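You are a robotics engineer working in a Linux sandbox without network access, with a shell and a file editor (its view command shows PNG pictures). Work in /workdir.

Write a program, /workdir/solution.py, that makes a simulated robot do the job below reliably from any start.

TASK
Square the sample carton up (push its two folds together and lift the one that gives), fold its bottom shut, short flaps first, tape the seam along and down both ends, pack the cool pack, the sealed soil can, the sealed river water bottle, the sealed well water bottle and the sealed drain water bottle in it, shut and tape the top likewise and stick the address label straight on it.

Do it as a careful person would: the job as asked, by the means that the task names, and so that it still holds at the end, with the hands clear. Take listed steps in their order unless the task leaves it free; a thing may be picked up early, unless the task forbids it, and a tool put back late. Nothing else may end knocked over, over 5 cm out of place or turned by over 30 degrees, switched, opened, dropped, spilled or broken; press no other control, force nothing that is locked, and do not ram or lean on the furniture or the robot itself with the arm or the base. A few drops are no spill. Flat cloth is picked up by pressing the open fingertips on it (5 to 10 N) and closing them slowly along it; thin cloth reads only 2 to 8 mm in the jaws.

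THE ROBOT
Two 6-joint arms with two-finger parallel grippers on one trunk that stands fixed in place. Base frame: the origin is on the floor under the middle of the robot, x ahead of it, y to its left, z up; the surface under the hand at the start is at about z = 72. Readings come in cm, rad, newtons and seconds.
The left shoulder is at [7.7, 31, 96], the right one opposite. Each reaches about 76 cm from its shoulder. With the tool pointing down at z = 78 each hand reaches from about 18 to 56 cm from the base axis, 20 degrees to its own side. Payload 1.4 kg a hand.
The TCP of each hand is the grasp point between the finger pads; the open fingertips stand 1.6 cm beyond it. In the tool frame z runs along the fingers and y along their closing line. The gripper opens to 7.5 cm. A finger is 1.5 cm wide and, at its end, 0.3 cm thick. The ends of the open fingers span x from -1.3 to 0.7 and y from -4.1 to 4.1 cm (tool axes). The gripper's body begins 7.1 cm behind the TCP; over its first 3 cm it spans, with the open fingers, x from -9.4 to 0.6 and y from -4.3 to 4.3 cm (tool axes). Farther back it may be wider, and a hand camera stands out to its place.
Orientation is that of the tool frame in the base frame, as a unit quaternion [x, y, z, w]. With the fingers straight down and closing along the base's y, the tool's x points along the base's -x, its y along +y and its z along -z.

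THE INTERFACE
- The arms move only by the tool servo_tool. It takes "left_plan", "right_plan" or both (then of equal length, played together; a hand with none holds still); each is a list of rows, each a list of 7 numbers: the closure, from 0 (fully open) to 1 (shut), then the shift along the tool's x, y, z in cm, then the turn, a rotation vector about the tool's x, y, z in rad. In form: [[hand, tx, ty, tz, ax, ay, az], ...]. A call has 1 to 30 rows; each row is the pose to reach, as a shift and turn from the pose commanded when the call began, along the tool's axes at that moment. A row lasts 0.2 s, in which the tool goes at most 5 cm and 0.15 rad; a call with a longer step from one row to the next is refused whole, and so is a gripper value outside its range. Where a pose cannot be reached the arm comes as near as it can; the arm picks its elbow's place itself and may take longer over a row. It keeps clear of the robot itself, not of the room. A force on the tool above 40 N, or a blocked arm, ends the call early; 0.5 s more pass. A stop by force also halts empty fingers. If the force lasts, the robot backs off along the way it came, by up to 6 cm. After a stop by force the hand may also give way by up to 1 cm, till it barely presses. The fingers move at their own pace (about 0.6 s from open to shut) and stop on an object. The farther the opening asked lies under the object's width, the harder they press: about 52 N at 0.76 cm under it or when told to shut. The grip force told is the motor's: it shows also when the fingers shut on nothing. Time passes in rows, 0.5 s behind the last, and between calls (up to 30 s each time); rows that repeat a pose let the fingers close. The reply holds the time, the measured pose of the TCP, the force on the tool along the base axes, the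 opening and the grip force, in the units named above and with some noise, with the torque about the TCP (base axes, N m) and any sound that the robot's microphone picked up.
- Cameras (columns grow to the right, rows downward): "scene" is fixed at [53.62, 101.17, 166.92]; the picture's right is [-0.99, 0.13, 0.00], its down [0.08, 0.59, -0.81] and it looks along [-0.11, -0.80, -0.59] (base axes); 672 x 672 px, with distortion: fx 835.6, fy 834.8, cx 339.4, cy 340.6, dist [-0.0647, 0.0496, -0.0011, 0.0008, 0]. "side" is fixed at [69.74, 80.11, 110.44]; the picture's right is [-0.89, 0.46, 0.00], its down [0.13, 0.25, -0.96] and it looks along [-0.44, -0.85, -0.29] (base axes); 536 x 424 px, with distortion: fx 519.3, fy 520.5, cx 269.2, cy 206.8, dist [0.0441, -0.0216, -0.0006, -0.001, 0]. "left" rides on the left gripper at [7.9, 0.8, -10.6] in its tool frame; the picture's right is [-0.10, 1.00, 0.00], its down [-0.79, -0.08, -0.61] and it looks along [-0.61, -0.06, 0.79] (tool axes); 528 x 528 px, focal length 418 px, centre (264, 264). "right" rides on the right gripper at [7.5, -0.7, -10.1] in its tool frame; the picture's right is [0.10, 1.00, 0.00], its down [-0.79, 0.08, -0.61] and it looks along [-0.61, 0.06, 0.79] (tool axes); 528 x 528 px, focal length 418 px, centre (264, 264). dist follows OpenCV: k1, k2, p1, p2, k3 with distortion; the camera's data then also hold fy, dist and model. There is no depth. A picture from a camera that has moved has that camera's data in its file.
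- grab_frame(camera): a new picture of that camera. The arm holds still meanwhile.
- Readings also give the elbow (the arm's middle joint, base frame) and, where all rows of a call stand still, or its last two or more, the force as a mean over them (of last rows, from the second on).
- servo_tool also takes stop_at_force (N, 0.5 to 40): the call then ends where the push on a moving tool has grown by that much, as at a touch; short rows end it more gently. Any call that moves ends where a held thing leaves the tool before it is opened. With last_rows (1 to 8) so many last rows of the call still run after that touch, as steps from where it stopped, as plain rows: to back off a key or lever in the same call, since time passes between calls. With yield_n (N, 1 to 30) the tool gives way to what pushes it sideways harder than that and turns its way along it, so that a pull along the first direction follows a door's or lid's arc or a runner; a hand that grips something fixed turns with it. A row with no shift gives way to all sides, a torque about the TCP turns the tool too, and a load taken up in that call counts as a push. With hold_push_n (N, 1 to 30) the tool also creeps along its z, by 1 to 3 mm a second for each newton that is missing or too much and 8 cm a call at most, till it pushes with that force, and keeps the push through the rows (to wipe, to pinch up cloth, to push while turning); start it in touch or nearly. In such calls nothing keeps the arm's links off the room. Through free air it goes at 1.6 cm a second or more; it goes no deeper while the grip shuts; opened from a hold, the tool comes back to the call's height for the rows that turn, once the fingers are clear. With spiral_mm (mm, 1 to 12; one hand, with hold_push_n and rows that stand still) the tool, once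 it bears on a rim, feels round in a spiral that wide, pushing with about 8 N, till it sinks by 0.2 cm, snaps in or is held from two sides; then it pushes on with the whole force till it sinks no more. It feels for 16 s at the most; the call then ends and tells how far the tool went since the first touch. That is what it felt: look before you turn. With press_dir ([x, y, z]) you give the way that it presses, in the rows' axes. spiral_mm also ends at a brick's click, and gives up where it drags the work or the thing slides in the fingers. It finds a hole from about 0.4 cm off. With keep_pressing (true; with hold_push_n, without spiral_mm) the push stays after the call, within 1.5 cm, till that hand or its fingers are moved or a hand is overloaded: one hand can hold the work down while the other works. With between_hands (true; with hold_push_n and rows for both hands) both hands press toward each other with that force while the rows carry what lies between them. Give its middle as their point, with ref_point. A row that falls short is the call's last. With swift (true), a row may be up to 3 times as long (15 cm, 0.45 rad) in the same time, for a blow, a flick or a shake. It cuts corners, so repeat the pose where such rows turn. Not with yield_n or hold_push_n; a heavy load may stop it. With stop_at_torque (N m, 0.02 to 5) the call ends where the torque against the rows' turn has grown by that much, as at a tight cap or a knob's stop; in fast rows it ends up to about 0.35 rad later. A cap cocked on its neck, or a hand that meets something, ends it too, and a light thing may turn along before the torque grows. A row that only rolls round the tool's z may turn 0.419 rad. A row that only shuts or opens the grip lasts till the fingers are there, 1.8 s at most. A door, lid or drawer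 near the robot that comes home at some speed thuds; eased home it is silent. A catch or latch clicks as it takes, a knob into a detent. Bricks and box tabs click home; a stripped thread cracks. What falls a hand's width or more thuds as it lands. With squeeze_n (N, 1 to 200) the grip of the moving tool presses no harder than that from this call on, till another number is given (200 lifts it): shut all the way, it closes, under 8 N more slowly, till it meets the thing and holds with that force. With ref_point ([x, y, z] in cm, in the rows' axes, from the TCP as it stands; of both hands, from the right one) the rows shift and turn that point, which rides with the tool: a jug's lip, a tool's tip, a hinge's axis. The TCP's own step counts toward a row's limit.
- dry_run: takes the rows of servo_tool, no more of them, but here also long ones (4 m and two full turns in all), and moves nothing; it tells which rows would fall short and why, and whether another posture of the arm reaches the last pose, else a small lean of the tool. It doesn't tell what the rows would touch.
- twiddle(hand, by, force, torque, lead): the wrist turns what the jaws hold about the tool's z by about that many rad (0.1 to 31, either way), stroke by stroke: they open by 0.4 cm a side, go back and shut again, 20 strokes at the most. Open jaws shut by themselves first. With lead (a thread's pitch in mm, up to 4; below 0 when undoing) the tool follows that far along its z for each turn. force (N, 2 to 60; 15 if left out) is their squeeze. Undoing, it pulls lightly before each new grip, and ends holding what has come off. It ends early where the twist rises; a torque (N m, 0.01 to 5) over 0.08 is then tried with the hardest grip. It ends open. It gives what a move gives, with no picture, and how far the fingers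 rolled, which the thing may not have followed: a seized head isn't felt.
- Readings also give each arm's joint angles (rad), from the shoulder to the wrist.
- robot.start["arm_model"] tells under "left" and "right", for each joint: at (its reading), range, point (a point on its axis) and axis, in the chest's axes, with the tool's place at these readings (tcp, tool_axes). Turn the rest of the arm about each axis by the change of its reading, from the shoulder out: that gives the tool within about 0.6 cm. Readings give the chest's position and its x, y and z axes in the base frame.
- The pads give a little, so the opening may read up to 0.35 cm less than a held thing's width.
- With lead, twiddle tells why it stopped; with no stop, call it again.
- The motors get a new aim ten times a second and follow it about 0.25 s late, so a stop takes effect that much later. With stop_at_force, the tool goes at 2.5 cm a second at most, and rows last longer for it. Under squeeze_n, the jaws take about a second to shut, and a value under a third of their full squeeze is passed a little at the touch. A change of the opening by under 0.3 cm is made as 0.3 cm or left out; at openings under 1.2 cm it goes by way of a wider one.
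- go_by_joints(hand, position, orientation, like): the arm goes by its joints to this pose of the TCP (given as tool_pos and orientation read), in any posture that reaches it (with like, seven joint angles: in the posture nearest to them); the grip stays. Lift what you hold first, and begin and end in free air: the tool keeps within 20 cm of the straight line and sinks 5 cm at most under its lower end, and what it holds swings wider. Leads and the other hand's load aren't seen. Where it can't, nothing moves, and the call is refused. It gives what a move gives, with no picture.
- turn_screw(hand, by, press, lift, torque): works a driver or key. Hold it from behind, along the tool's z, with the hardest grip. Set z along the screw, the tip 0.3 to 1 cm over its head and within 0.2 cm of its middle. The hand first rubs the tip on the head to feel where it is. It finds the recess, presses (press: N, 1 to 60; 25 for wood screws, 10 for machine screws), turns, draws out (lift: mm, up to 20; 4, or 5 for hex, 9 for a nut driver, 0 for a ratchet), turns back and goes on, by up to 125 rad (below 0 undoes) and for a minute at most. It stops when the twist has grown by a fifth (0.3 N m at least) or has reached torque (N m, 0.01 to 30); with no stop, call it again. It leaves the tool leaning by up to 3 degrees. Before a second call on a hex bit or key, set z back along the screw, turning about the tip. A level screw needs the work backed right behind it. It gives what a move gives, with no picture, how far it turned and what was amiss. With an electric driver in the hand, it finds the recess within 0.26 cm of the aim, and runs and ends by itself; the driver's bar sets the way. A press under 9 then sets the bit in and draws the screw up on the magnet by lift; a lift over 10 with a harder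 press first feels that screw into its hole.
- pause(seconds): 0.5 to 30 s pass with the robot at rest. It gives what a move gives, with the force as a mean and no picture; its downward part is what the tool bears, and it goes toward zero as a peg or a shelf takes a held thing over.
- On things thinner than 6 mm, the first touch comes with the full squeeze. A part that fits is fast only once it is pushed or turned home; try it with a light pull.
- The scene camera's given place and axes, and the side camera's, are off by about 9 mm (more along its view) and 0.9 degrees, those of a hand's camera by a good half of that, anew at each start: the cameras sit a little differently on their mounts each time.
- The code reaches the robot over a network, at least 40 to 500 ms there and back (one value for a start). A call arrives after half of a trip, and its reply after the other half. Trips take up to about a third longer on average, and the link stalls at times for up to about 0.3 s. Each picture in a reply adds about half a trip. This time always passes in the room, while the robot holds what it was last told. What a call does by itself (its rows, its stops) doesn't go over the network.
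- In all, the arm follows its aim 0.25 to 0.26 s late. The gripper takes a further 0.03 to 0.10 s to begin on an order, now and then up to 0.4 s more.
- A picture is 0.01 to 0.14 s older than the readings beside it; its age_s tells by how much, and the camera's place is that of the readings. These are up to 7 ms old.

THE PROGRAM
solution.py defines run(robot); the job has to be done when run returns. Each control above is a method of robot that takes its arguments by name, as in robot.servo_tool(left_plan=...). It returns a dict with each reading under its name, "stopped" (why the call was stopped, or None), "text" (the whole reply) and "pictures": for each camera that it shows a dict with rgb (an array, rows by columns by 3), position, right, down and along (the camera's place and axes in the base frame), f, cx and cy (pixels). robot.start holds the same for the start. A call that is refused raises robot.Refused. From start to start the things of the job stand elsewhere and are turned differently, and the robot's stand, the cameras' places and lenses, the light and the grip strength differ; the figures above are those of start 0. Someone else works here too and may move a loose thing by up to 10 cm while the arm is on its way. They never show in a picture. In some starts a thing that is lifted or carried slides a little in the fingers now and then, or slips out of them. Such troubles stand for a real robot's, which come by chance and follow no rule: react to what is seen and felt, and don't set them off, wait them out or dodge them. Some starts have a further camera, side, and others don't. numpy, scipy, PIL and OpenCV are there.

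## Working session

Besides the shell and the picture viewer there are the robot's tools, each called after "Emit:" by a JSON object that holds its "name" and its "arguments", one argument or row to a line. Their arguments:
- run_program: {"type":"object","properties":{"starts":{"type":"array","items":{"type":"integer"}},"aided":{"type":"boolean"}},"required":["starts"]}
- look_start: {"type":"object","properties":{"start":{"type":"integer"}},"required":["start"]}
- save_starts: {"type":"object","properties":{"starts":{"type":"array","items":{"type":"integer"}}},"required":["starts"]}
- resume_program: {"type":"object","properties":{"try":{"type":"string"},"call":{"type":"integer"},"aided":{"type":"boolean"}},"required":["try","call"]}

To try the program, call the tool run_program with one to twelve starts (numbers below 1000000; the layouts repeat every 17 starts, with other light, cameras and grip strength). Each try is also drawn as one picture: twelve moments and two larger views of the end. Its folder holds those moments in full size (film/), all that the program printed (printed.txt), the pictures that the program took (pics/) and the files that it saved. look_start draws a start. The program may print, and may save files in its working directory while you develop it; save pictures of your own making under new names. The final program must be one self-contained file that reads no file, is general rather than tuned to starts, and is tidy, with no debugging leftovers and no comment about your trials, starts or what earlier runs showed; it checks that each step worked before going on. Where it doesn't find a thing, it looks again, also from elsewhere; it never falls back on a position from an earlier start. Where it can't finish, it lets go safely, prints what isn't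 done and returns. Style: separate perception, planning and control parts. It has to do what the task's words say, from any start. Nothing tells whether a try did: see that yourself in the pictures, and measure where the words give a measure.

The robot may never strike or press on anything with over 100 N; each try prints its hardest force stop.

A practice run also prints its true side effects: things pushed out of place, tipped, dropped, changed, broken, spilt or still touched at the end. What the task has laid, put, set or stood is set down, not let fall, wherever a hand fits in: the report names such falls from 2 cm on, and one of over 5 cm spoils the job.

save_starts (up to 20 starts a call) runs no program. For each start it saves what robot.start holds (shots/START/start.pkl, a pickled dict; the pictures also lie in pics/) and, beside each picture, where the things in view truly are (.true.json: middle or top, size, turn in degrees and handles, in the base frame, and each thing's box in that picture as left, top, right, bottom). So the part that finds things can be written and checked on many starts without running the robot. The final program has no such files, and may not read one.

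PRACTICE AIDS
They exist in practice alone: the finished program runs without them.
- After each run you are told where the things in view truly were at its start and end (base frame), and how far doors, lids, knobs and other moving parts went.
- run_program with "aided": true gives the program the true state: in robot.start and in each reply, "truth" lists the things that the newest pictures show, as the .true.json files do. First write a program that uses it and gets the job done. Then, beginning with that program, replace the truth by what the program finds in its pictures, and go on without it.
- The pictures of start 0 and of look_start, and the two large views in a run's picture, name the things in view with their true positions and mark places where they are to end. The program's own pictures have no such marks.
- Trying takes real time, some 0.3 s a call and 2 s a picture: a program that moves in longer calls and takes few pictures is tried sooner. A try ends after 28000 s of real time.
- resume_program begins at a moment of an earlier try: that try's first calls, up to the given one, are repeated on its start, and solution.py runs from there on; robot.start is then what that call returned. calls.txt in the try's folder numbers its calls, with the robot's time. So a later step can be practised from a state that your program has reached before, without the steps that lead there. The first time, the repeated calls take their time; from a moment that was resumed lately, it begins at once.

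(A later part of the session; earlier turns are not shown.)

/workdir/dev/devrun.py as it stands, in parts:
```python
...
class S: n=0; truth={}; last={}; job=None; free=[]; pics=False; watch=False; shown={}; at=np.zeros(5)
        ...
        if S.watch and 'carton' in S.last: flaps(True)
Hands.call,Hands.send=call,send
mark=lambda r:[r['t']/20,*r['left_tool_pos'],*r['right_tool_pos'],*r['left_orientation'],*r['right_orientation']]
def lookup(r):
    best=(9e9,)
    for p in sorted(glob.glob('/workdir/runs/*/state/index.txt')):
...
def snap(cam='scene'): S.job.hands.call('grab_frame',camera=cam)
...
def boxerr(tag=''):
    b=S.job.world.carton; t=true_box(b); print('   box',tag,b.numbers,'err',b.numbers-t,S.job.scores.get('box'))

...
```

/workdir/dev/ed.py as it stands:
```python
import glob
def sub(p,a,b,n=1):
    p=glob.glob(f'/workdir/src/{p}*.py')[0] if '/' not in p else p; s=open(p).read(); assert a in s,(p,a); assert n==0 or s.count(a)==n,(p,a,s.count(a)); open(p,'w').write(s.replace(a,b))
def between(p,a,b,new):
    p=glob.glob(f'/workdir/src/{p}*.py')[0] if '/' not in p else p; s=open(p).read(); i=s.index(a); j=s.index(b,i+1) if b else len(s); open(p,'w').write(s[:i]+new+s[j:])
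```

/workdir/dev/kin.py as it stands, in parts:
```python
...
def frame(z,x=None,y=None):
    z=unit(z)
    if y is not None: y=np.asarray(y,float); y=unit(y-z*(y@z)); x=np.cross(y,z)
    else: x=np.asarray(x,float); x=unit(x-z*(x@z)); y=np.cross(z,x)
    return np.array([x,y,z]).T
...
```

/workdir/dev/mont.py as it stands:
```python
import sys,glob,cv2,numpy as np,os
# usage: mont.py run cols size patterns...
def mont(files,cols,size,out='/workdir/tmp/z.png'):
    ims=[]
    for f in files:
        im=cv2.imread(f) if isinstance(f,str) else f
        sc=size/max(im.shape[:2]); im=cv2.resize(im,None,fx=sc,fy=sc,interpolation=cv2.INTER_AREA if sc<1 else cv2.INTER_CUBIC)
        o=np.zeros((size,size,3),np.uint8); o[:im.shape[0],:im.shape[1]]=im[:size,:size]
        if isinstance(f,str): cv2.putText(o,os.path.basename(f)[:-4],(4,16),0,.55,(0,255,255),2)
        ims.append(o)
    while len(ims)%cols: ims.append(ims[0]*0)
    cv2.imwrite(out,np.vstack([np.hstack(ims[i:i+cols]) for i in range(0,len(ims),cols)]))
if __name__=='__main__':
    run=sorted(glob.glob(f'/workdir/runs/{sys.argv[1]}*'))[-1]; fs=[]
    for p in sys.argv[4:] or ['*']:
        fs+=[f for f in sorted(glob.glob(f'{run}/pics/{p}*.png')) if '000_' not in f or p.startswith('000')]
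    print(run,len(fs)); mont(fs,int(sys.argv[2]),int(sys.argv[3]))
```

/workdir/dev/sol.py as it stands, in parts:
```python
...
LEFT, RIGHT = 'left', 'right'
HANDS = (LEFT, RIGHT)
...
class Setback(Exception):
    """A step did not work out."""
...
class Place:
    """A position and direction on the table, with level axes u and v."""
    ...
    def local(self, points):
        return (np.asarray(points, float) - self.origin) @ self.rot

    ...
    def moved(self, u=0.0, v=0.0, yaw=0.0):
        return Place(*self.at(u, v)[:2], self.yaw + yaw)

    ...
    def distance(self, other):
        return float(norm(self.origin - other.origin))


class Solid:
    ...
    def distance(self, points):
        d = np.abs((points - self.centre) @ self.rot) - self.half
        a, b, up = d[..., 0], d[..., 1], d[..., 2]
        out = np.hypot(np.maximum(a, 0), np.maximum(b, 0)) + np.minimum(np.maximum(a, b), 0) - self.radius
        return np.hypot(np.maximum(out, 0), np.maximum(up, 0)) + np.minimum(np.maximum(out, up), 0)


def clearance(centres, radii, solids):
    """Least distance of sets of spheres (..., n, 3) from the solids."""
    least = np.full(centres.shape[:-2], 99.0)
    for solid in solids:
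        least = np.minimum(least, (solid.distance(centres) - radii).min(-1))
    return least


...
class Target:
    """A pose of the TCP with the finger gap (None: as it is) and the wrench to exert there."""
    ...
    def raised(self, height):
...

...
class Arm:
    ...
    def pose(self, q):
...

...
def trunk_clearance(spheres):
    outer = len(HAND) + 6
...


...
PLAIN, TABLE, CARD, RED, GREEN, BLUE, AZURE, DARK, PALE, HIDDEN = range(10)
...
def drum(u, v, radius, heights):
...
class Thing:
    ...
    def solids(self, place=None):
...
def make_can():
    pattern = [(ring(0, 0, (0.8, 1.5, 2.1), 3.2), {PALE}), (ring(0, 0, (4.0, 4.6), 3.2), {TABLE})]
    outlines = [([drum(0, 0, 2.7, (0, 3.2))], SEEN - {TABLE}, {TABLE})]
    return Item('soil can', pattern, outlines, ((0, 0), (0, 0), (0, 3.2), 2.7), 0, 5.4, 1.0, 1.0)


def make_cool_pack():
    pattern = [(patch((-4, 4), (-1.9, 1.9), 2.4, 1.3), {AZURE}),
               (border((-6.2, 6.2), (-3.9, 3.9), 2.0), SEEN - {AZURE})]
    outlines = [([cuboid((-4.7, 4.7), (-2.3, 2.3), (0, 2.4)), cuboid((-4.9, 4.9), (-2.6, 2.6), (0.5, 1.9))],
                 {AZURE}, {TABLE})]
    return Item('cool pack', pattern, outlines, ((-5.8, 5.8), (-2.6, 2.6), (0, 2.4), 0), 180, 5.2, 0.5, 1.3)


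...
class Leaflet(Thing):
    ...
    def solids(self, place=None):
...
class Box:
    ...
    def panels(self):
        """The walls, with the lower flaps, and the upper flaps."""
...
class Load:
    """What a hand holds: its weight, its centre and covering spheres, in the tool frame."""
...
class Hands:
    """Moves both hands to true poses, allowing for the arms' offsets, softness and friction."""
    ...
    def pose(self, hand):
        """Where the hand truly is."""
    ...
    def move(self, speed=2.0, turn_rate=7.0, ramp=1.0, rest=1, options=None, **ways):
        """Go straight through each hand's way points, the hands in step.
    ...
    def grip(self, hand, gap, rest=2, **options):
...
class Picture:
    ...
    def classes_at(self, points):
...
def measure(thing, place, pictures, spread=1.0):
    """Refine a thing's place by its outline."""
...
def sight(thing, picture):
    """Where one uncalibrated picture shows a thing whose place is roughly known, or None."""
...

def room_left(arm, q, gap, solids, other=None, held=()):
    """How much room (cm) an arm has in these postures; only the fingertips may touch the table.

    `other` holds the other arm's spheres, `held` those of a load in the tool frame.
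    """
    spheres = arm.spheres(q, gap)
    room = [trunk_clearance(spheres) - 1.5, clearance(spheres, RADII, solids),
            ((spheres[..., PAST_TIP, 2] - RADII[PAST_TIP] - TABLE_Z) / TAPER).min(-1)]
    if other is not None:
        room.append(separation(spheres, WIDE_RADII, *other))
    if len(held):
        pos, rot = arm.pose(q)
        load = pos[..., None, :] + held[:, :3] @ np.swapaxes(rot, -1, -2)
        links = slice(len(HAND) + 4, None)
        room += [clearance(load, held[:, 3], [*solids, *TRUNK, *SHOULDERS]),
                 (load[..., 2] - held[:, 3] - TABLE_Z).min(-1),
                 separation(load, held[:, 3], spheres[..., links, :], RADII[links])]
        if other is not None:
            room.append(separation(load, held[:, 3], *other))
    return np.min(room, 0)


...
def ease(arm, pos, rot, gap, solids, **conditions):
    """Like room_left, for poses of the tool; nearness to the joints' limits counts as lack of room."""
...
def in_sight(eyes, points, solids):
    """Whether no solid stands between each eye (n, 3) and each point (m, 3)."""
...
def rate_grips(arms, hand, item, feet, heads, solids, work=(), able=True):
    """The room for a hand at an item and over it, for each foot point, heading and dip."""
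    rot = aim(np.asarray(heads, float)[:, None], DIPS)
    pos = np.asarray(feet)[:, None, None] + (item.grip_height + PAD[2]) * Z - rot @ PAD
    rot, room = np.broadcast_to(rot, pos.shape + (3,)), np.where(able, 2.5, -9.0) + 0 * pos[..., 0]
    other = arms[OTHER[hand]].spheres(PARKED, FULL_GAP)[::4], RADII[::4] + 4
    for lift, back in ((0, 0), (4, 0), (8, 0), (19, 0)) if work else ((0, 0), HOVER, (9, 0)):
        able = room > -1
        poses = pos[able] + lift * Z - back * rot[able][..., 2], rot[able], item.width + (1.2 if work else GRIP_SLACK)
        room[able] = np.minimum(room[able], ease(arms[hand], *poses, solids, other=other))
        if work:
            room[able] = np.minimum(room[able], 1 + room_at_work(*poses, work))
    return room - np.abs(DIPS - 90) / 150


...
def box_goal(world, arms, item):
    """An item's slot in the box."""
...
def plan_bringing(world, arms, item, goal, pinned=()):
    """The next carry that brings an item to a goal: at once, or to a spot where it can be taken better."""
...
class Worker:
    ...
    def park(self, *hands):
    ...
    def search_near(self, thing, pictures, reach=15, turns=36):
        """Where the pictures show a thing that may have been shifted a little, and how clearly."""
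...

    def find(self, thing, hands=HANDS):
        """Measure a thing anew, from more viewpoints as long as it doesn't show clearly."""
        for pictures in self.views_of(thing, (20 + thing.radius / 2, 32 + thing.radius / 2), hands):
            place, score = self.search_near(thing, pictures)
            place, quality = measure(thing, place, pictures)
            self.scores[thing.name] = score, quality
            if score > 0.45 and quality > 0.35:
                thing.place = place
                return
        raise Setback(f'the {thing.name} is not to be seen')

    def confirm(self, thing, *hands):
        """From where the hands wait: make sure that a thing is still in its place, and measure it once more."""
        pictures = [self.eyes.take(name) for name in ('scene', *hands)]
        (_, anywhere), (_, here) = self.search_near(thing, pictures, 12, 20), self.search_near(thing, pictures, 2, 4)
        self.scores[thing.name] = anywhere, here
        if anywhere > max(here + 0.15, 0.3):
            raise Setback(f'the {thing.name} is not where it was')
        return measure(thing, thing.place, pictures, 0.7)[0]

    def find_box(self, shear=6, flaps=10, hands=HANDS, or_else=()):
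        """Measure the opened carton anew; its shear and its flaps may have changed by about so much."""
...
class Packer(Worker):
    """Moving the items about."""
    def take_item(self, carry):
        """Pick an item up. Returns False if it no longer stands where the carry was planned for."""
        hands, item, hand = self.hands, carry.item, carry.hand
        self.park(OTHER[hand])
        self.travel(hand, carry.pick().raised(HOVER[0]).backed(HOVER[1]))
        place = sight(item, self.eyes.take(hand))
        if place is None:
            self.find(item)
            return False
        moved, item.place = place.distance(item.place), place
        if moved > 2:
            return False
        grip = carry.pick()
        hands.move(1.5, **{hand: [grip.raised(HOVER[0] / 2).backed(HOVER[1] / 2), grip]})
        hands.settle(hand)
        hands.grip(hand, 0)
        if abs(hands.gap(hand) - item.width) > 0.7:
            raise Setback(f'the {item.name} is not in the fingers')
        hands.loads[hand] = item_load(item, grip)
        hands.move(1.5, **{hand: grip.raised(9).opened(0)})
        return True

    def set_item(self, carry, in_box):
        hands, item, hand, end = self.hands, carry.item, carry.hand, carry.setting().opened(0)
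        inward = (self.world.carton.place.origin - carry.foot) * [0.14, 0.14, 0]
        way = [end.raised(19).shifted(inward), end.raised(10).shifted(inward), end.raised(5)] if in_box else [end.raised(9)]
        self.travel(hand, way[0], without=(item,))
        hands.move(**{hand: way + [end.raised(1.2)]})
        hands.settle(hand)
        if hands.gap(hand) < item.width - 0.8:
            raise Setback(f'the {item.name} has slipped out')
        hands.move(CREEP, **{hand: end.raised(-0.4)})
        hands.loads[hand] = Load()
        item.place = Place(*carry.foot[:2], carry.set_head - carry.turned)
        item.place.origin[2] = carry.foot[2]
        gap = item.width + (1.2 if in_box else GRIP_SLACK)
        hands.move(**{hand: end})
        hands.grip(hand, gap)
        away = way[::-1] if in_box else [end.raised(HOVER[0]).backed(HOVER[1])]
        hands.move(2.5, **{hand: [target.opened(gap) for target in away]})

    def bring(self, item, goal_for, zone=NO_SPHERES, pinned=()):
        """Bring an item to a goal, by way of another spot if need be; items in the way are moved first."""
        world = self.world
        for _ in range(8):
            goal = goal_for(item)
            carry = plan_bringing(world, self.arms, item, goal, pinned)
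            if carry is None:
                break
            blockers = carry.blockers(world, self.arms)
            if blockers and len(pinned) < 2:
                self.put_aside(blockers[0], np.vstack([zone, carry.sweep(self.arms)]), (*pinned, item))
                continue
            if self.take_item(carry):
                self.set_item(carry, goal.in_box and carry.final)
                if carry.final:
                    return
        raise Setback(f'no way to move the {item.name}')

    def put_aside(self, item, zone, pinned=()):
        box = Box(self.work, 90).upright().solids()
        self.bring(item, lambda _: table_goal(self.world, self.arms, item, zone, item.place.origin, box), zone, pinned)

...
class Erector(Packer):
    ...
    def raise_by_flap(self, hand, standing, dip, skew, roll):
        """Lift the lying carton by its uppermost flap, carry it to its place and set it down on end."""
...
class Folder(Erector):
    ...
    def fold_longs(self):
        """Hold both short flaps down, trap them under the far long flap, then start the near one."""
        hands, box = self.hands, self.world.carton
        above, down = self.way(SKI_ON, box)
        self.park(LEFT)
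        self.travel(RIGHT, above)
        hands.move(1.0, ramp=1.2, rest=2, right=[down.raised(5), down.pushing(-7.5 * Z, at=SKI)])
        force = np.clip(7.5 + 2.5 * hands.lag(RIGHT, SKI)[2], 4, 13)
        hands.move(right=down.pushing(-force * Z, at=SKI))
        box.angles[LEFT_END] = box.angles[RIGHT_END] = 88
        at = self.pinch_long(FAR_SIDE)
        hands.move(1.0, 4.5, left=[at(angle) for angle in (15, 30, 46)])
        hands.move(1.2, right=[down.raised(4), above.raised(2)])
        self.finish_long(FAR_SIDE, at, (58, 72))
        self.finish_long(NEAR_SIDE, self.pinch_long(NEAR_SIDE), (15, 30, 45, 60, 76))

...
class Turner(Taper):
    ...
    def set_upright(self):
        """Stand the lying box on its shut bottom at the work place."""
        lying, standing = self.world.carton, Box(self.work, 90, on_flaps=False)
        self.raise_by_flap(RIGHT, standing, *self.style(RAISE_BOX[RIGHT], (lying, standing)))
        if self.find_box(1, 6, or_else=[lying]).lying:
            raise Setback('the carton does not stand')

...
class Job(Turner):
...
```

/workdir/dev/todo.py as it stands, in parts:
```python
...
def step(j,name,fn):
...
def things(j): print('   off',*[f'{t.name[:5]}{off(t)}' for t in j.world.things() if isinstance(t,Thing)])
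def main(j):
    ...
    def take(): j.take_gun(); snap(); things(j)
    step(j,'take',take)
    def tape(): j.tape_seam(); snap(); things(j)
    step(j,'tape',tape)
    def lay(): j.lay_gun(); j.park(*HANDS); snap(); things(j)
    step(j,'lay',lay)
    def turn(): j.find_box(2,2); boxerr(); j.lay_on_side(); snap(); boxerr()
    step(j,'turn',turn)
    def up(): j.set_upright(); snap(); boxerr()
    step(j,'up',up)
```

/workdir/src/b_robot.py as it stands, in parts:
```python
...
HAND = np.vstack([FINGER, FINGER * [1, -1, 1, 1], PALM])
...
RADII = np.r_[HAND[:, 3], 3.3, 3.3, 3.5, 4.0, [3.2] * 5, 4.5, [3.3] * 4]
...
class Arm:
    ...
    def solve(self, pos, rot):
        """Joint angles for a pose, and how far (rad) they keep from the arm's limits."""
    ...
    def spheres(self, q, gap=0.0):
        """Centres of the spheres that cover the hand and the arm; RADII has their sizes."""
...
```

```bash
cd /workdir/dev; python3 - <<'EOF'
from ed import *
sub('j_','''    def confirm(self, thing, *hands):''','''    def check_things(self):
        """A glance from the scene camera, to follow whatever has been moved."""
        world, pictures = self.world, [self.eyes.take('scene')]
        for thing in (world.gun, world.feeder, *world.items):
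            points = thing.place.world(thing.pattern[0][0])
            shown = in_sight(pictures[0].pos[None], points, world.solids(thing))[0] & (pictures[0].classes_at(points) != HIDDEN)
            if shown.mean() > 0.8 and self.search_near(thing, pictures, 2, 4)[1] < 0.3:
                place, score = self.search_near(thing, pictures)
                print('MOVED', thing.name, score, place.numbers - thing.place.numbers)
                if score > 0.5:
                    thing.place = place
                self.find(thing)

    def confirm(self, thing, *hands):''')
sub('o_',"        self.raise_by_flap(RIGHT, standing, *self.style","        self.park(LEFT)\n        self.raise_by_flap(RIGHT, standing, *self.style")
sub('./todo.py',"""    step(j,'up',up)""","""    step(j,'up',up)
    S.watch=False
    def pack(): j.check_things(); things(j); j.pack(); j.park(*HANDS); snap(); j.find_box(1,6); boxerr()
    step(j,'pack',pack)""")
sub('./devrun.py',"Hands.call,Hands.send=call,send","""Hands.call,Hands.send=call,send
_take=Packer.take_item
def take_item(s,c): print('carry',c.item.name,c.hand,c.dip,c.shift,round(c.turned),c.foot,c.set_head,round(c.merit,1),c.final); return _take(s,c)
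Packer.take_item=take_item""")
EOF
./build
```

```text
(no output)
```

Emit:
{"name": "resume_program", "arguments": {
  "try": "097_start0",
  "call": 327,
  "aided": true
}}

```text
start 0: the program ran to its end; ended at 936 s after 53 calls; force stops 0; side effects: none; picture: runs/098_start0/film.png
truly, at the start (base frame, cm): sample carton middle [33.1, -17.5, 72.2], turned -135.0 degrees; cool pack middle [42.3, 8.6, 73.2], turned 6.0 degrees; sample carton inside top [29.9, -14.4, 80.3], turned -135.0 degrees; sealed soil can middle [56.1, 17.0, 73.6], turned 168.0 degrees; sealed river water bottle middle [47.8, 19.6, 75.8], turned -160.0 degrees; sealed well water bottle middle [51.8, 4.6, 75.8], turned -162.0 degrees; sealed drain water bottle middle [63.6, 8.0, 75.8], turned 31.0 degrees; address label middle [61.7, -6.6, 79.5], turned -135.0 degrees; sample carton left top flap middle [41.8, -21.2, 72.8], turned to 0.0 degrees (shut 90.0, open 0.0); sample carton front top flap middle [39.5, -24.0, 72.2], turned to 0.0 degrees (shut 90.0, open 0.0); sample carton left wall middle [35.6, -15.1, 72.8], turned to 2.0 degrees (shut 90.0, open 0.0); sample carton back top flap middle [28.2, -35.3, 73.1], turned to 0.0 degrees (shut 90.0, open 0.0); sample carton left bottom flap middle [29.4, -8.9, 72.8], turned to 0.0 degrees (shut 90.0, open 0.0); sample carton back wall middle [21.8, -28.8, 73.1], turned to 178.0 degrees (shut 90.0, open 0.0); sample carton front bottom flap middle [26.6, -11.1, 72.2], turned to 0.0 degrees (shut 90.0, open 0.0); sample carton back bottom flap middle [15.3, -22.4, 73.1], turned to 0.0 degrees (shut 90.0, open 0.0)
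truly, at the end (base frame, cm): sample carton middle [48.6, -8.3, 77.2], turned -59.0 degrees; cool pack middle [64.6, -33.7, 73.2], turned 41.0 degrees; sealed soil can middle [56.1, 17.0, 73.6], turned 168.0 degrees; sealed river water bottle middle [47.8, 19.6, 75.8], turned -160.0 degrees; sealed well water bottle middle [48.0, 13.6, 75.8], turned -166.0 degrees; sealed drain water bottle middle [63.6, 8.0, 75.8], turned 31.0 degrees; address label middle [61.7, -6.6, 79.5], turned -135.0 degrees; sample carton right top flap middle [47.7, -22.6, 86.0], turned to -0.3 degrees (shut 90.0, open 0.0); sample carton right wall middle [47.6, -22.6, 77.2], turned to 89.6 degrees (shut 90.0, open 0.0); sample carton right bottom flap middle [45.5, -19.1, 72.6], turned to 89.8 degrees (shut 90.0, open 0.0); label feeder middle [63.6, -8.4, 75.7], turned -135.0 degrees; sample carton front top flap middle [48.5, -8.4, 86.4], turned to 1.5 degrees (shut 90.0, open 0.0); sample carton back top flap middle [34.7, -16.8, 86.4], turned to 0.3 degrees (shut 90.0, open 0.0); sample carton front bottom flap middle [45.1, -10.4, 72.2], turned to 90.1 degrees (shut 90.0, open 0.0); sample carton back wall middle [34.6, -16.8, 77.2], turned to 90.4 degrees (shut 90.0, open 0.0); sample carton back bottom flap middle [38.1, -14.7, 72.2], turned to 90.1 degrees (shut 90.0, open 0.0)
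truly, parts that move: sample carton left top flap turns from 90 (shut) to 0 (open) degrees: 0 at the start, -1 to 0 on the way, -1 at the end; sample carton front top flap turns from 90 (shut) to 0 (open) degrees: 0 at the start, 0 to 1.5 on the way, 1.5 at the end; sample carton left wall turns from 90 (shut) to 0 (open) degrees: 2 at the start, 2 to 89.6 on the way, 89.6 at the end; sample carton back top flap turns from 90 (shut) to 0 (open) degrees: 0 at the start, 0 to 0.3 on the way, 0.3 at the end; sample carton left bottom flap turns from 90 (shut) to 0 (open) degrees: 0 at the start, 0 to 90 on the way, 89.8 at the end; sample carton back wall turns from 90 (shut) to 0 (open) degrees: 178 at the start, 90.4 to 178 on the way, 90.4 at the end; sample carton front bottom flap turns from 90 (shut) to 0 (open) degrees: 0 at the start, 0 to 90.2 on the way, 90.1 at the end; sample carton back bottom flap turns from 90 (shut) to 0 (open) degrees: 0 at the start, 0 to 90.3 on the way, 90.1 at the end
ABORT   File "/workdir/dev/sol.py", line 2385, in pack
    self.bring(item, lambda _: box_goal(world, self.arms, item))
    ~~~~~~~~~~^^^^^^^^^^^^^^^^^^^^^^^^^^^^^^^^^^^^^^^^^^^^^^^^^^
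  File "/workdir/dev/sol.py", line 2369, in bring
    raise Setback(f'no way to move the {item.name}')
sol.Setback: no way to move the cool pack
```

```bash
cd /workdir; dev/lq 098_start0 30 220; cat > tmp/st.py <<'EOF'
import sys,pickle,glob,time; sys.path.insert(0,'/workdir/dev')
import sol
from sol import *
from plan import why
np.set_printoptions(precision=1,suppress=True,linewidth=220)
def load(run,n=None):
    d=sorted(glob.glob(f'/workdir/runs/{run}*'))[-1]
    n=n or max(int(p.split('/')[-1][:-4]) for p in glob.glob(d+'/state/*.pkl'))
    s,T,L=pickle.load(open(f'{d}/state/{n}.pkl','rb')); j=Job.__new__(Job); j.__dict__.update(s); return j,T
EOF
cd tmp; cat > k1.py <<'EOF'
from st import *
j,T=load('098_start0'); w=j.world
for it in w.items:
    g=box_goal(w,j.arms,it); print(it.name,it.place.numbers,{h:g.rooms[h].max((0,1))[:5] for h in HANDS})
it=w.items[0]; g=box_goal(w,j.arms,it)
for h in HANDS: print(h,rate_grips(j.arms,h,it,[it.place.origin],it.place.yaw+np.array([0,180]),w.solids(it)))
c=plan_bringing(w,j.arms,it,g); print(c and c.__dict__)
EOF
python3 k1.py
```

```text
resume (np.float64(0.07229107828771802), '/workdir/runs/097_start0/state/327.pkl', 327)
MOVED well water bottle 1.0 [-8.2  5.5 -0. ]
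#330 look_at:2175 L 45,16,88 e-0.4,0.0,-1.1 a1 g7.5 
   off leafl[-1.  -0.2 -1. ] addre[-0.7 -0.4 -0.4] tape [-2.2  0.1  0.6] cool [-0.6 -0.3 -1. ] soil [-0.4 -0.5  0. ] river[-0.3 -0.4  0. ] well [-0.3 -0.6  0. ] drain[-0.6 -0.5  0. ]
carry cool pack right 56 0.0 0 [ 28. -28.  72.] 80 1.6 False
carry cool pack right 56 0.0 0 [ 34. -36.  72.] 320 1.6 False
carry cool pack right 56 0.0 0 [ 28. -30.  72.] 80 1.6 False
carry cool pack right 56 0.0 0 [ 28. -30.  72.] 80 1.6 False
carry cool pack right 56 0.0 0 [ 34. -36.  72.] 320 1.6 False
carry cool pack right 56 0.0 0 [ 28. -30.  72.] 80 1.6 False
carry cool pack right 56 0.0 0 [ 28. -30.  72.] 80 1.6 False
carry cool pack right 56 0.0 0 [ 30. -32.  72.] 80 1.6 False
ABORT   File "/workdir/dev/sol.py", line 2385, in pack
    self.bring(item, lambda _: box_goal(world, self.arms, item))
    ~~~~~~~~~~^^^^^^^^^^^^^^^^^^^^^^^^^^^^^^^^^^^^^^^^^^^^^^^^^^
  File "/workdir/dev/sol.py", line 2369, in bring
    raise Setback(f'no way to move the {item.name}')
sol.Setback: no way to move the cool pack

== checkpoint 380 end t=935
cool pack [ 63.4 -34.4  40.2] {'left': array([-12.7, -17.8, -17.8,  -4.1,  -6.3]), 'right': array([ 1.6,  0.3, -1.5, -0.1, -1. ])}
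soil can [55.7 16.5  0. ] {'left': array([-1.1, -1.3, -1.4, -4.6, -1.2]), 'right': array([ 1.5,  0.3, -0.8,  0. ,  0.3])}
river water bottle [47.5 19.2  0. ] {'left': array([-1.1, -1.3, -1.8, -1.2, -0.8]), 'right': array([ 1.4,  2.1,  2.4,  0.3, -0.9])}
well water bottle [47.7 13.   0. ] {'left': array([-15.2,  -9.8,  -6.7, -23.3, -16.5]), 'right': array([ 1.1,  2.4,  2.4, -0.9, -1.1])}
drain water bottle [63.   7.5  0. ] {'left': array([-1.6, -1.1, -1.9, -4.2, -1.3]), 'right': array([ 1.9, -0.9, -1.5,  0.4, -0.9])}
left [[[-65.7 -66.6 -67.8 -65.4 -65.3 -65.6 -66.1 -66.8 -68.  -69.8 -72.5]
  [-65.3 -65.7 -66.5 -65.4 -65.7 -66.3 -67.2 -68.4 -70.  -72.3 -75.5]]]
right [[[-14.4 -20.8 -27.2  -8.1  -3.1  -0.6   2.3   2.2   1.   -1.4  -3.9]
  [ -4.2  -3.6  -3.3  -8.  -13.2 -18.5 -23.8 -29.1 -34.3 -39.7 -44.8]]]
{'item': <sol.Item object at 0x7fb1b3fcab10>, 'hand': 'right', 'dip': np.int64(56), 'shift': np.float64(0.0), 'merit': np.float64(1.6202121855651461), 'turned': np.float64(0.0), 'foot': array([ 34., -36.,  72.]), 'set_head': np.int64(320), 'final': False}
```

```bash
cd /workdir; sed -n 8,16p runs/098_start0/log.txt | cut -c1-150; sed -n '/^def sight/,/^def consensus/p' src/d_perception.py; ls runs/098_start0/pics | grep png | tr '\n' ' '; rm -f tmp/z.png; python3 dev/mont.py 098_start0 4 300 $(ls runs/098_start0/pics | grep png | sed -n 4,7p | cut -c1-5)
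```

```text
#334 take_item:2316 R 62,-36,81 e0.3,0.3,-0.4 a1 g7.0 
#337 look_at:2175 R 60,-39,89 e0.5,0.4,-0.5 a1 g7.5 
carry cool pack right 56 0.0 0 [ 34. -36.  72.] 320 1.6 False
#339 take_item:2316 R 62,-36,81 e0.4,0.4,0.5 a1 g7.0 
#340 take_item:2316 R 62,-36,81 e-0.2,0.1,-0.9 a1 g7.0 
#343 look_at:2175 R 61,-36,89 e0.3,0.4,-0.8 a1 g7.5 
carry cool pack right 56 0.0 0 [ 28. -30.  72.] 80 1.6 False
#345 take_item:2316 R 62,-36,81 e0.5,0.2,0.4 a1 g7.0 
#346 take_item:2316 R 62,-36,81 e-0.0,0.2,-0.3 a1 g7.0 
def sight(thing, picture):
    """Where one uncalibrated picture shows a thing whose place is roughly known, or None."""
    yaws = thing.place.yaw + np.arange(-12, 13, 3) if thing.period else None
    survey = Survey([picture], thing.place.origin, 6 + thing.radius)
    place, score = survey.search(thing, yaws, norm(survey.points - thing.place.origin[:2]) < 6)
    if score < (0.3 if thing.period else 0.55):
        return None
    place, quality = measure(thing, place, [picture])
    return place if quality > 0.6 else None


def consensus(thing, surveys):
389_scene.png 390_scene.png 391_scene.png 393_left.png 397_right.png 398_scene.png 400_right.png 403_right.png 404_scene.png 406_right.png 409_right.png 410_scene.png 412_right.png 415_right.png 416_scene.png 418_right.png 421_right.png 422_scene.png 424_right.png 427_right.png 428_scene.png 430_right.png 432_right.png 433_scene.png 435_right.png 438_right.png 439_scene.png 441_right.png 442_scene.png /workdir/runs/098_start0 4
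```

View /workdir/tmp/z.png

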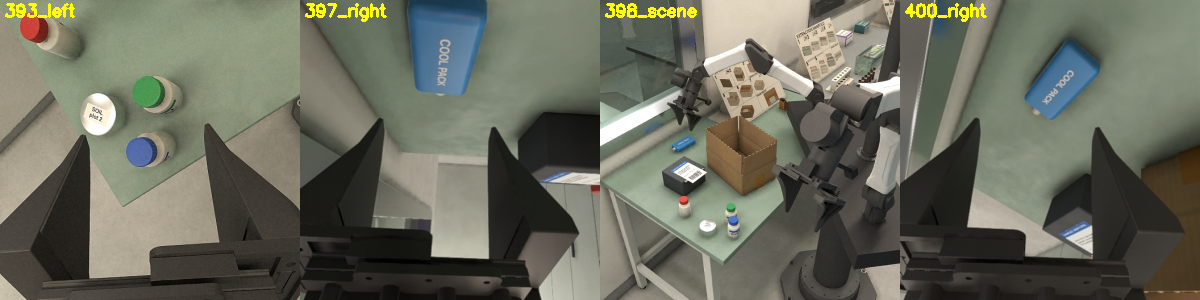

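```bash
cd /workdir/dev; python3 - <<'EOF'
from ed import *
sub('k_','''        place = sight(item, self.eyes.take(hand))
        if place is None:
            self.find(item)
            return False
''','''        place = sight(item, self.eyes.take(hand)) or self.confirm(item, hand)
''')
EOF
./build
```

```text
(no output)
```

Emit:
{"name": "resume_program", "arguments": {
  "try": "097_start0",
  "call": 327,
  "aided": true
}}

```text
start 0: the program ran to its end; ended at 936 s after 42 calls; force stops 0; side effects: sealed soil can was let fall 4 cm into its place; picture: runs/099_start0/film.png
truly, at the start (base frame, cm): sample carton middle [33.1, -17.5, 72.2], turned -135.0 degrees; cool pack middle [42.3, 8.6, 73.2], turned 6.0 degrees; sample carton inside top [29.9, -14.4, 80.3], turned -135.0 degrees; sealed soil can middle [56.1, 17.0, 73.6], turned 168.0 degrees; sealed river water bottle middle [47.8, 19.6, 75.8], turned -160.0 degrees; sealed well water bottle middle [51.8, 4.6, 75.8], turned -162.0 degrees; sealed drain water bottle middle [63.6, 8.0, 75.8], turned 31.0 degrees; address label middle [61.7, -6.6, 79.5], turned -135.0 degrees; sample carton left top flap middle [41.8, -21.2, 72.8], turned to 0.0 degrees (shut 90.0, open 0.0); sample carton front top flap middle [39.5, -24.0, 72.2], turned to 0.0 degrees (shut 90.0, open 0.0); sample carton left wall middle [35.6, -15.1, 72.8], turned to 2.0 degrees (shut 90.0, open 0.0); sample carton back top flap middle [28.2, -35.3, 73.1], turned to 0.0 degrees (shut 90.0, open 0.0); sample carton left bottom flap middle [29.4, -8.9, 72.8], turned to 0.0 degrees (shut 90.0, open 0.0); sample carton back wall middle [21.8, -28.8, 73.1], turned to 178.0 degrees (shut 90.0, open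 0.0); sample carton front bottom flap middle [26.6, -11.1, 72.2], turned to 0.0 degrees (shut 90.0, open 0.0); sample carton back bottom flap middle [15.3, -22.4, 73.1], turned to 0.0 degrees (shut 90.0, open 0.0)
truly, at the end (base frame, cm): sample carton middle [48.7, -8.3, 77.2], turned -59.0 degrees; cool pack middle [41.6, -12.5, 73.9], turned 123.0 degrees; sealed soil can middle [56.6, 15.7, 73.6], turned 176.0 degrees; sealed river water bottle middle [47.8, 19.6, 75.8], turned -160.0 degrees; sealed well water bottle middle [48.0, 13.6, 75.8], turned -166.0 degrees; sealed drain water bottle middle [63.6, 8.0, 75.8], turned 31.0 degrees; address label middle [61.7, -6.6, 79.5], turned -135.0 degrees; sample carton front top flap middle [48.8, -8.2, 86.4], turned to -1.4 degrees (shut 90.0, open 0.0); sample carton left top flap middle [35.7, -2.4, 86.0], turned to -1.0 degrees (shut 90.0, open 0.0); label feeder middle [63.6, -8.4, 75.7], turned -135.0 degrees; sample carton left wall middle [35.7, -2.5, 77.2], turned to 89.6 degrees (shut 90.0, open 0.0); carton leaflet middle [31.6, -64.1, 85.3], turned -135.0 degrees; sample carton right bottom flap middle [45.6, -19.1, 72.5], turned to 89.8 degrees (shut 90.0, open 0.0); sample carton back top flap middle [34.7, -16.7, 86.4], turned to 0.3 degrees (shut 90.0, open 0.0); sample carton back wall middle [34.7, -16.7, 77.2], turned to 90.4 degrees (shut 90.0, open 0.0); sample carton right top flap middle [47.7, -22.6, 86.0], turned to -0.3 degrees (shut 90.0, open 0.0)
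truly, parts that move: sample carton left top flap turns from 90 (shut) to 0 (open) degrees: 0 at the start, -1 to 0 on the way, -1 at the end; sample carton front top flap turns from 90 (shut) to 0 (open) degrees: 0 at the start, -2.6 to 1.5 on the way, -1.4 at the end; sample carton left wall turns from 90 (shut) to 0 (open) degrees: 2 at the start, 2 to 89.6 on the way, 89.6 at the end; sample carton back top flap turns from 90 (shut) to 0 (open) degrees: 0 at the start, 0 to 0.3 on the way, 0.3 at the end; sample carton left bottom flap turns from 90 (shut) to 0 (open) degrees: 0 at the start, 0 to 89.8 on the way, 89.8 at the end; sample carton back wall turns from 90 (shut) to 0 (open) degrees: 178 at the start, 90.4 to 178 on the way, 90.4 at the end; sample carton front bottom flap turns from 90 (shut) to 0 (open) degrees: 0 at the start, 0 to 90.1 on the way, 90.1 at the end; sample carton back bottom flap turns from 90 (shut) to 0 (open) degrees: 0 at the start, 0 to 90.1 on the way, 90 at the end
ABORT   File "/workdir/dev/devrun.py", line 21, in send
    try: _send(s,rows,opt)
         ~~~~~^^^^^^^^^^^^
  File "/workdir/dev/sol.py", line 800, in send
    raise Stopped(trouble)
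sol.Stopped: stopped in row 6 (left hand): the held thing left the tool; the commanded pose is now the measured one
```

```bash
cd /workdir; dev/lq 099_start0 50 180
```

```text
resume (np.float64(0.07229107828771802), '/workdir/runs/097_start0/state/327.pkl', 327)
MOVED well water bottle 1.0 [-8.2  5.5 -0. ]
#330 look_at:2175 L 45,16,88 e-0.4,-0.0,-1.0 a2 g7.5 
   off leafl[-1.  -0.2 -1. ] addre[-0.7 -0.4 -0.4] tape [-2.2  0.1  0.6] cool [-0.6 -0.3 -1. ] soil [-0.4 -0.5  0. ] river[-0.3 -0.4  0. ] well [-0.3 -0.6  0. ] drain[-0.6 -0.5  0.
carry cool pack right 56 0.0 0 [ 28. -28.  72.] 80 1.6 False
#336 take_item:2322 R 63,-35,73 e0.9,0.5,1.4 a2 g7.0 
#343 set_item:2340 R 28,-28,72 e0.3,0.6,1.1 a2 g5.2 
carry cool pack right 90 0.0 180 [ 41.  -13.1  72.7] -59.682324214340845 1.6 True
#355 set_item:2340 R 41,-13,73 e1.6,0.8,1.1 a4 g5.2  the right forearm leant on something, up to 5 N
#356 set_item:2345 R 41,-13,73 e1.5,0.8,0.8 a4 g5.2  the right forearm leant on something, up to 5 N
#357 set_item:2346 R 41,-13,73 e1.5,0.8,0.8 a4 g6.4  the right forearm leant on something, up to 5 N
#358 set_item:2348 R 41,-13,92 e-0.2,0.0,-0.3 a2 g6.4  the right forearm leant on something, up to 4 N
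carry soil can left 64 0.0 0 [36.  8. 72.] 300 1.6 False
#360 take_item:2316 L 54,16,82 e-0.6,-0.0,-1.2 a2 g7.2 
#361 take_item:2316 L 54,16,82 e-0.4,0.2,-1.2 a1 g7.2 
#368 take_item:2328 L 56,16,82 e0.3,-0.0,-0.4 a1 g0.0 STOP stopped in row 6 (left hand): the held thing left the tool; the commanded pose is now the 
ABORT   File "/workdir/dev/devrun.py", line 21, in send
    try: _send(s,rows,opt)
         ~~~~~^^^^^^^^^^^^
  File "/workdir/dev/sol.py", line 800, in send
    raise Stopped(trouble)
sol.Stopped: stopped in row 6 (left hand): the held thing left the tool; the commanded pose is now the measured one

== checkpoint 369 end t=936
```

```bash
cd /workdir; grep -E "^#(35[2-9]|36[0-9])" runs/099_start0/log.txt | cut -c1-150; cat src/b_robot.py | sed -n 1,75p; rm -f tmp/z.png; python3 dev/mont.py 099_start0 4 330 $(ls runs/099_start0/pics | grep png | tail -4 | cut -c1-5)
```

```text
#352 take_item:2328 R 29,-27,82 e0.4,-0.0,-0.1 a0 g5.2 
#353 set_item:2335 R 41,-13,92 e-0.0,-0.0,-0.0 a1 g5.2 
#354 set_item:2336 R 41,-13,74 e0.1,0.2,0.2 a1 g5.2 
#355 set_item:2340 R 41,-13,73 e1.6,0.8,1.1 a4 g5.2  the right forearm leant on something, up to 5 N
#356 set_item:2345 R 41,-13,73 e1.5,0.8,0.8 a4 g5.2  the right forearm leant on something, up to 5 N
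#357 set_item:2346 R 41,-13,73 e1.5,0.8,0.8 a4 g6.4  the right forearm leant on something, up to 5 N
#358 set_item:2348 R 41,-13,92 e-0.2,0.0,-0.3 a2 g6.4  the right forearm leant on something, up to 4 N
#359 park:2139 R 37,-51,111 e0.9,-0.2,0.4 a1 g6.4 
#360 take_item:2316 L 54,16,82 e-0.6,-0.0,-1.2 a2 g7.2 
#361 take_item:2316 L 54,16,82 e-0.4,0.2,-1.2 a1 g7.2 
#365 take_item:2322 L 56,16,73 e-0.4,0.3,-0.2 a1 g7.2 
#366 take_item:2323 L 56,16,73 e0.1,0.1,0.0 a1 g7.2 
#367 take_item:2324 L 56,16,73 e0.1,0.1,0.0 a1 g5.2 
#368 take_item:2328 L 56,16,82 e0.3,-0.0,-0.4 a1 g0.0 STOP stopped in row 6 (left hand): the held thing left the tool; the commanded pose is now the 
# =====================================================================================================
# Model of the robot
# =====================================================================================================

JOINT_LOW = np.array([-2.583, -1.536, 0.035, -1.536, 0.035, -2.059])
JOINT_HIGH = np.array([3.019, 2.059, 3.054, 1.536, 3.107, 2.059])
STIFFNESS = np.array([80, 80, 80, 10, 10, 10.0])                    # N m / rad
STICTION = np.radians([0.3, 0.55, 0.5, 0.35, 0.5, 0.45])            # how far a moving joint trails
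FLEX = np.array([1, 1, 1, 3, 3, 3]) / 1000                          # rad / N m, unseen by the motors
PLAY = np.array([2.6, 2.6, 2.6, 2, 4.5, 4.5]) / 1000                # rad to either side, unseen too
UPPER_ARM, FOREARM, WRIST = 26.4, np.array([24.5, 0, 6.0]), 7.4
TCP = np.array([4.4, 0, 16.63])                                     # from the wrist, in tool axes
FULL_GAP = 7.5

# Spheres that cover the hand: x, y, z, radius. A finger's y counts from its pad.
FINGER = np.array([
    [0.1, 0.2, 1.15, 0.5], [-0.1, 0.3, 0.2, 0.75], [-1.4, 0.3, -0.3, 0.6], [-0.3, 0.5, -1.2, 1.0],
    [-2.4, 0.5, -1.4, 0.9], [-0.6, 0.9, -2.9, 1.4], [-3.0, 0.8, -3.0, 1.3], [-5.2, 0.8, -3.4, 1.1],
    [-7.3, 1.0, -4.4, 1.1], [-0.8, 1.4, -5.0, 1.7], [-3.5, 1.4, -5.0, 1.7], [-6.2, 1.4, -5.4, 1.6],
    [-8.4, 1.5, -5.2, 1.3], [-0.9, 2.0, -6.6, 1.7], [-8.0, 2.0, -6.4, 1.6]])
PALM = np.array([[x, y, -7.6, 1.9] for x in (-1, -4.4, -7.8) for y in (-3, 0, 3)] + [
    [-8, 0, -10.3, 2], [-4.4, 0, -11, 3.1], [-4.4, 0, -14, 3.1], [-4.4, 0, -17, 3.3],
    [1, 0, -12.2, 0.9], [4.5, 0, -12.2, 0.9], [8.2, 0, -12, 1.9]])
HAND = np.vstack([FINGER, FINGER * [1, -1, 1, 1], PALM])
HAND_SIDE = np.r_[np.ones(len(FINGER)), -np.ones(len(FINGER)), np.zeros(len(PALM))]
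RADII = np.r_[HAND[:, 3], 3.3, 3.3, 3.5, 4.0, [3.2] * 5, 4.5, [3.3] * 4]
WIDE_RADII = RADII + np.r_[np.zeros(len(HAND) + 3), [3.0] * 6, 5.0, np.zeros(4)]         # kept between the two arms
FROM_TIP = np.r_[norm(HAND[:, :3] - TIP), np.full(len(RADII) - len(HAND), 20.0)]

BEAM = Solid([3.8, 0, 82.4], [11.9, 43.3, 2.6])
TRUNK = [BEAM, Solid.post(0, 0, 6.5, 0, 85), Solid.post(-3.5, 0, 2.5, 85, 170)]
SHOULDERS = [Solid.post(6, y, 4.5, 85, 99) for y in (30, -30)]


def hand_spheres(pos, rot, gap):
    local = HAND[:, :3] + np.asarray(gap, float)[..., None, None] / 2 * HAND_SIDE[:, None] * Y
    return pos[..., None, :] + local @ np.swapaxes(rot, -1, -2)


class Arm:
    """Kinematics of one arm. Methods take single postures or arrays of them."""

    def __init__(self, side):
        self.sign = -1 if side == LEFT else 1
        self.base = np.array([6.0, -30.0 * self.sign, 96.0])
        self.offset = np.zeros(6)            # true joint angles less their readings

    def chain(self, q):
        """Points on the six joint axes, the axes, the forearm's axes and the tool's."""
        yaw = spin(2, self.sign * q[..., 0])
        shoulder = self.base + 2 * yaw[..., 0]
        elbow = shoulder + UPPER_ARM * (yaw @ spin(1, q[..., 1]))[..., 2]
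        forearm = yaw @ spin(1, q[..., 1] + q[..., 2] - math.pi / 2)
        knuckle = elbow + forearm @ FOREARM
        link = forearm @ spin(1, q[..., 3])
        wrist = knuckle + WRIST * link[..., 0]
        tool = (link @ spin(2, self.sign * (math.pi / 2 - q[..., 4])) @ spin(0, self.sign * q[..., 5])
                @ spin(1, math.pi / 2))
        points = np.stack([self.base + 0 * wrist, shoulder, elbow, knuckle, wrist, wrist], -2)
        axes = np.stack([self.sign * yaw[..., 2], yaw[..., 1], yaw[..., 1], yaw[..., 1],
                         -self.sign * link[..., 2], self.sign * tool[..., 2]], -2)
        return points, axes, forearm, tool

    def pose(self, q):
        points, _, _, tool = self.chain(q)
        return points[..., 5, :] + tool @ TCP, tool

    def solve(self, pos, rot):
        """Joint angles for a pose, and how far (rad) they keep from the arm's limits."""
        d = pos - rot @ TCP - self.base
        yaw = np.arctan2(d[..., 1], d[..., 0])
        out = heading(np.degrees(yaw))
        x, y, z = (np.broadcast_to(rot[..., i], d.shape) for i in range(3))
        sideways = np.arcsin(np.clip((z * np.cross(Z, out)).sum(-1), -1, 1))
        dip = np.arctan2(-z[..., 2], (z * out).sum(-1))
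/workdir/runs/099_start0 4
```

View /workdir/tmp/z.png

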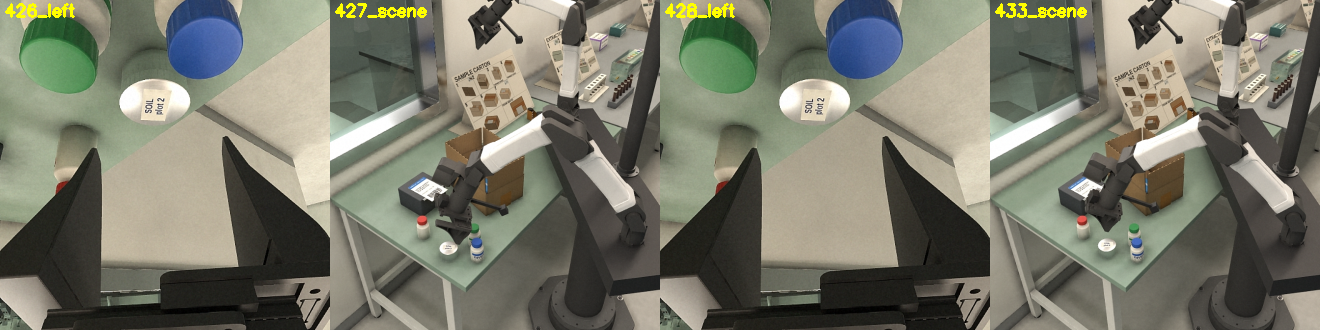

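```bash
cd /workdir/tmp; cat >> st.py <<'EOF'
import json
def picture(j,path,posture=None):
    d=json.load(open(path[:-4]+'.json')); d['rgb']=cv2.imread(path)[...,::-1]; name=path[:-4].split('_')[-1]
    class R:
        Refused=Exception
        def grab_frame(s,camera): return {'pictures':{camera:d},'text':''}
    j.hands.robot=R(); return j.eyes.take(name)
EOF
cat > k2.py <<'EOF'
from st import *
j,T=load('099_start0'); w=j.world; can=w.items[0]; print(can.name,can.place.numbers)
P=[picture(j,'/workdir/runs/099_start0/pics/'+n+'.png') for n in ('428_left','427_scene','393_left')]
whole=can.outlines; lid=[([drum(0,0,2.7,(3.2,))],{PALE},SEEN-{PALE})]
for o in (whole,lid):
    can.outlines=o
    for p in P: r=measure(can,Place(55.7,16.5),[p]); print(p.name,r[0].numbers,round(r[1],2),end=' | ')
    print()
arm=j.arms[RIGHT]; box=w.carton
for v in (0,1.5,2.5):
  for z in (1.2,2.4):
    t=Target.tip(box.place.at(0,v,z),box.place.aim(0,90),6.4); q=arm.solve(t.pos,t.rot)[0]; S=arm.spheres(q,6.4)
    d=np.array([s.distance(S)-RADII for s in box.panels()]).min(0); print(v,z,d[:len(HAND)].min().round(1),d[len(HAND):],np.degrees(q))
print(box.place.local(S[len(HAND):]))
EOF
python3 k2.py; sed -n 84,104p ../src/b_robot.py
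```

```text
soil can [55.6 16.4  0. ]
        pitch = wrap(dip - lift - elbow + math.pi / 2, 2 * math.pi)
        q = np.stack([self.sign * yaw, lift, elbow, pitch, math.pi / 2 - self.sign * sideways,
                      self.sign * roll], -1)
        return q, np.minimum(self.leeway(q), np.minimum(UPPER_ARM + length - span, norm(d[..., :2]) - 6) / 10)

    def leeway(self, q):
        reading = q - self.offset
        return np.minimum(reading - JOINT_LOW, JOINT_HIGH - reading).min(-1)

    def torques(self, q, wrench):
        """Joint torques (N m) that exert a wrench at the TCP."""
        points, axes, _, tool = self.chain(q)
        lever = ((points[..., 5, :] + tool @ TCP)[..., None, :] - points) / 100
        return (axes * (np.cross(lever, wrench[..., None, :3]) + wrench[..., None, 3:])).sum(-1)

    def weight_torques(self, q):
        """Joint torques (N m) that bear the arm's own weight."""
        points, axes, _, tool = self.chain(q)
        shoulder, elbow, knuckle, wrist = (points[..., i, :] for i in range(1, 5))
        links = ((12.0, (shoulder + elbow) / 2, 2), (8.5, (elbow + knuckle) / 2, 3),
                 (4.5, (knuckle + wrist) / 2, 4), (9.0, wrist + 5 * tool[..., 2], 6))Traceback (most recent call last):
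  File "/workdir/tmp/k2.py", line 3, in <module>
    P=[picture(j,'/workdir/runs/099_start0/pics/'+n+'.png') for n in ('428_left','427_scene','393_left')]
       ~~~~~~~^^^^^^^^^^^^^^^^^^^^^^^^^^^^^^^^^^^^^^^^^^^^^
  File "/workdir/tmp/st.py", line 12, in picture
    d=json.load(open(path[:-4]+'.json')); d['rgb']=cv2.imread(path)[...,::-1]; name=path[:-4].split('_')[-1]
                ~~~~^^^^^^^^^^^^^^^^^^^
FileNotFoundError: [Errno 2] No such file or directory: '/workdir/runs/099_start0/pics/393_left.json'
```

```bash
cd /workdir/tmp; sed -i "s#,'393_left')\]#)]+[picture(j,'/workdir/runs/098_start0/pics/393_left.png')]#" k2.py; python3 k2.py
```

```text
soil can [55.6 16.4  0. ]
left [55.6 16.6 -0. ] 0.45 | scene [55.7 16.4 -0. ] 0.46 | left [55.6 16.5  0. ] 0.56 | 
left [55.7 16.6  0. ] 1.0 | scene [55.8 16.6  0. ] 1.0 | left [55.6 16.5  0. ] 1.13 | 
0 1.2 0.8 [ 0.7 -1.9  3.7  6.9 10.1 13.3 17.2 21.4 25.8 22.6 22.2 21.7 22.2 23.8] [ 19.2  43.6 100.3  36.1  90.   78.9]
0 2.4 1.1 [ 1.2 -0.8  4.5  7.9 11.1 14.3 18.1 22.2 26.6 23.3 22.8 22.1 22.5 23.9] [19.2 42.  99.9 38.1 90.  78.9]
1.5 1.2 -0.4 [-0.7 -2.2  2.6  6.3 10.5 13.2 16.8 20.8 25.  21.5 21.3 21.  21.8 23.6] [19.6 46.1 95.4 38.4 90.  79.3]
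1.5 2.4 -0.4 [-0.  -1.   3.6  7.3 11.4 14.2 17.7 21.6 25.8 22.2 21.9 21.4 22.1 23.7] [19.6 44.6 95.1 40.4 90.  79.3]
2.5 1.2 -1.4 [-1.6 -1.7  2.1  5.8 10.8 13.2 16.5 20.4 24.5 20.8 20.7 20.5 21.5 23.4] [19.9 47.9 92.  40.1 90.  79.6]
2.5 2.4 -1.4 [-0.6 -0.7  3.1  6.8 11.7 14.1 17.4 21.2 25.3 21.4 21.3 20.9 21.7 23.6] [19.9 46.3 91.7 42.  90.  79.6]
[[  5.1   5.9  20.6]
 [  5.7   8.9  20.6]
 [  4.9   4.5  24.3]
 [  4.5   2.5  28. ]
 [  3.9  -0.7  31.7]
 [  3.3  -3.9  35.3]
 [  2.7  -7.2  39. ]
 [  2.1 -10.4  42.6]
 [  1.5 -13.6  46.2]
 [  0.7 -18.   42.2]
 [  0.  -21.8  38.6]
 [ -0.7 -25.5  34.9]
 [ -1.3 -29.3  31.3]
 [ -2.  -33.   27.6]]
```

```bash
cd /workdir/dev; python3 - <<'EOF'
from ed import *
sub('b_things',"outlines = [([drum(0, 0, 2.7, (0, 3.2))], SEEN - {TABLE}, {TABLE})]","outlines = [([drum(0, 0, 2.7, (3.2,))], {PALE}, SEEN - {PALE})]")
sub('b_things',"180, 5.2, 0.5, 1.3)","180, 5.2, 0.8, 1.3)")
sub('e_',"def room_left(arm, q, gap, solids, other=None, held=()):","def room_left(arm, q, gap, solids, other=None, held=(), work=()):")
sub('e_',"""    `other` holds the other arm's spheres, `held` those of a load in the tool frame.
""","""    `other` holds the other arm's spheres, `held` those of a load in the tool frame; `work` is a bar to the arm alone.
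""")
sub('e_',"""    room = [trunk_clearance(spheres) - 1.5, clearance(spheres, RADII, solids),
""","""    room = [trunk_clearance(spheres) - 1.5, clearance(spheres, RADII, solids),
            clearance(spheres[..., len(HAND):, :], RADII[len(HAND):], work) + 2,
""")
sub('h_',"ease(arms[hand], *poses, solids, other=other))","ease(arms[hand], *poses, solids, other=other, work=work))")
sub('k_',"hands.move(CREEP, **{hand: end.raised(-0.4)})","hands.move(CREEP, **{hand: end.raised(0 if in_box else -0.4)})")
between('k_',"            if self.take_item(carry):","        raise Setback(f'no way to move",'''            try:
                if self.take_item(carry):
                    self.set_item(carry, goal.in_box and carry.final)
                    if carry.final:
                        return
            except Setback as setback:
                print(f'Trying again: {setback}')
                self.regain(item, carry.hand)
''')
sub('k_',"    def bring(self, item,",'''    def regain(self, item, hand):
        """Find an item again that was missed or has slipped out of the fingers."""
        hands = self.hands
        if hands.loads[hand].weight:
            if hands.gap(hand) > item.width - 0.8:
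                raise Setback(f'the {item.name} cannot be set down')
            hands.loads[hand] = Load()
            item.place = Place(*hands.pose(hand).pos[:2], item.place.yaw)
        hands.grip(hand, item.width + GRIP_SLACK)
        hands.move(**{hand: hands.targets[hand].raised(max(0, TABLE_Z + 12 - hands.targets[hand].pos[2]))})
        self.find(item, turns=90)

    def bring(self, item,''')
sub('j_',"    def find(self, thing, hands=HANDS):","    def find(self, thing, hands=HANDS, turns=36):")
sub('j_',"""            place, score = self.search_near(thing, pictures)
            place, quality""","""            place, score = self.search_near(thing, pictures, turns=turns)
            place, quality""")
sub('./todo.py',"    def pack(): j.check_things()","    for i,n in zip(w.items[::-1],(make_can(),make_cool_pack())[:len(w.items)-3]*0): pass\n    for i in w.items: i.outlines=make_can().outlines if i.name=='soil can' else i.outlines; i.grip_height=0.8 if i.name=='cool pack' else i.grip_height\n    def pack(): j.check_things()")
EOF
./build
```

```text
(no output)
```

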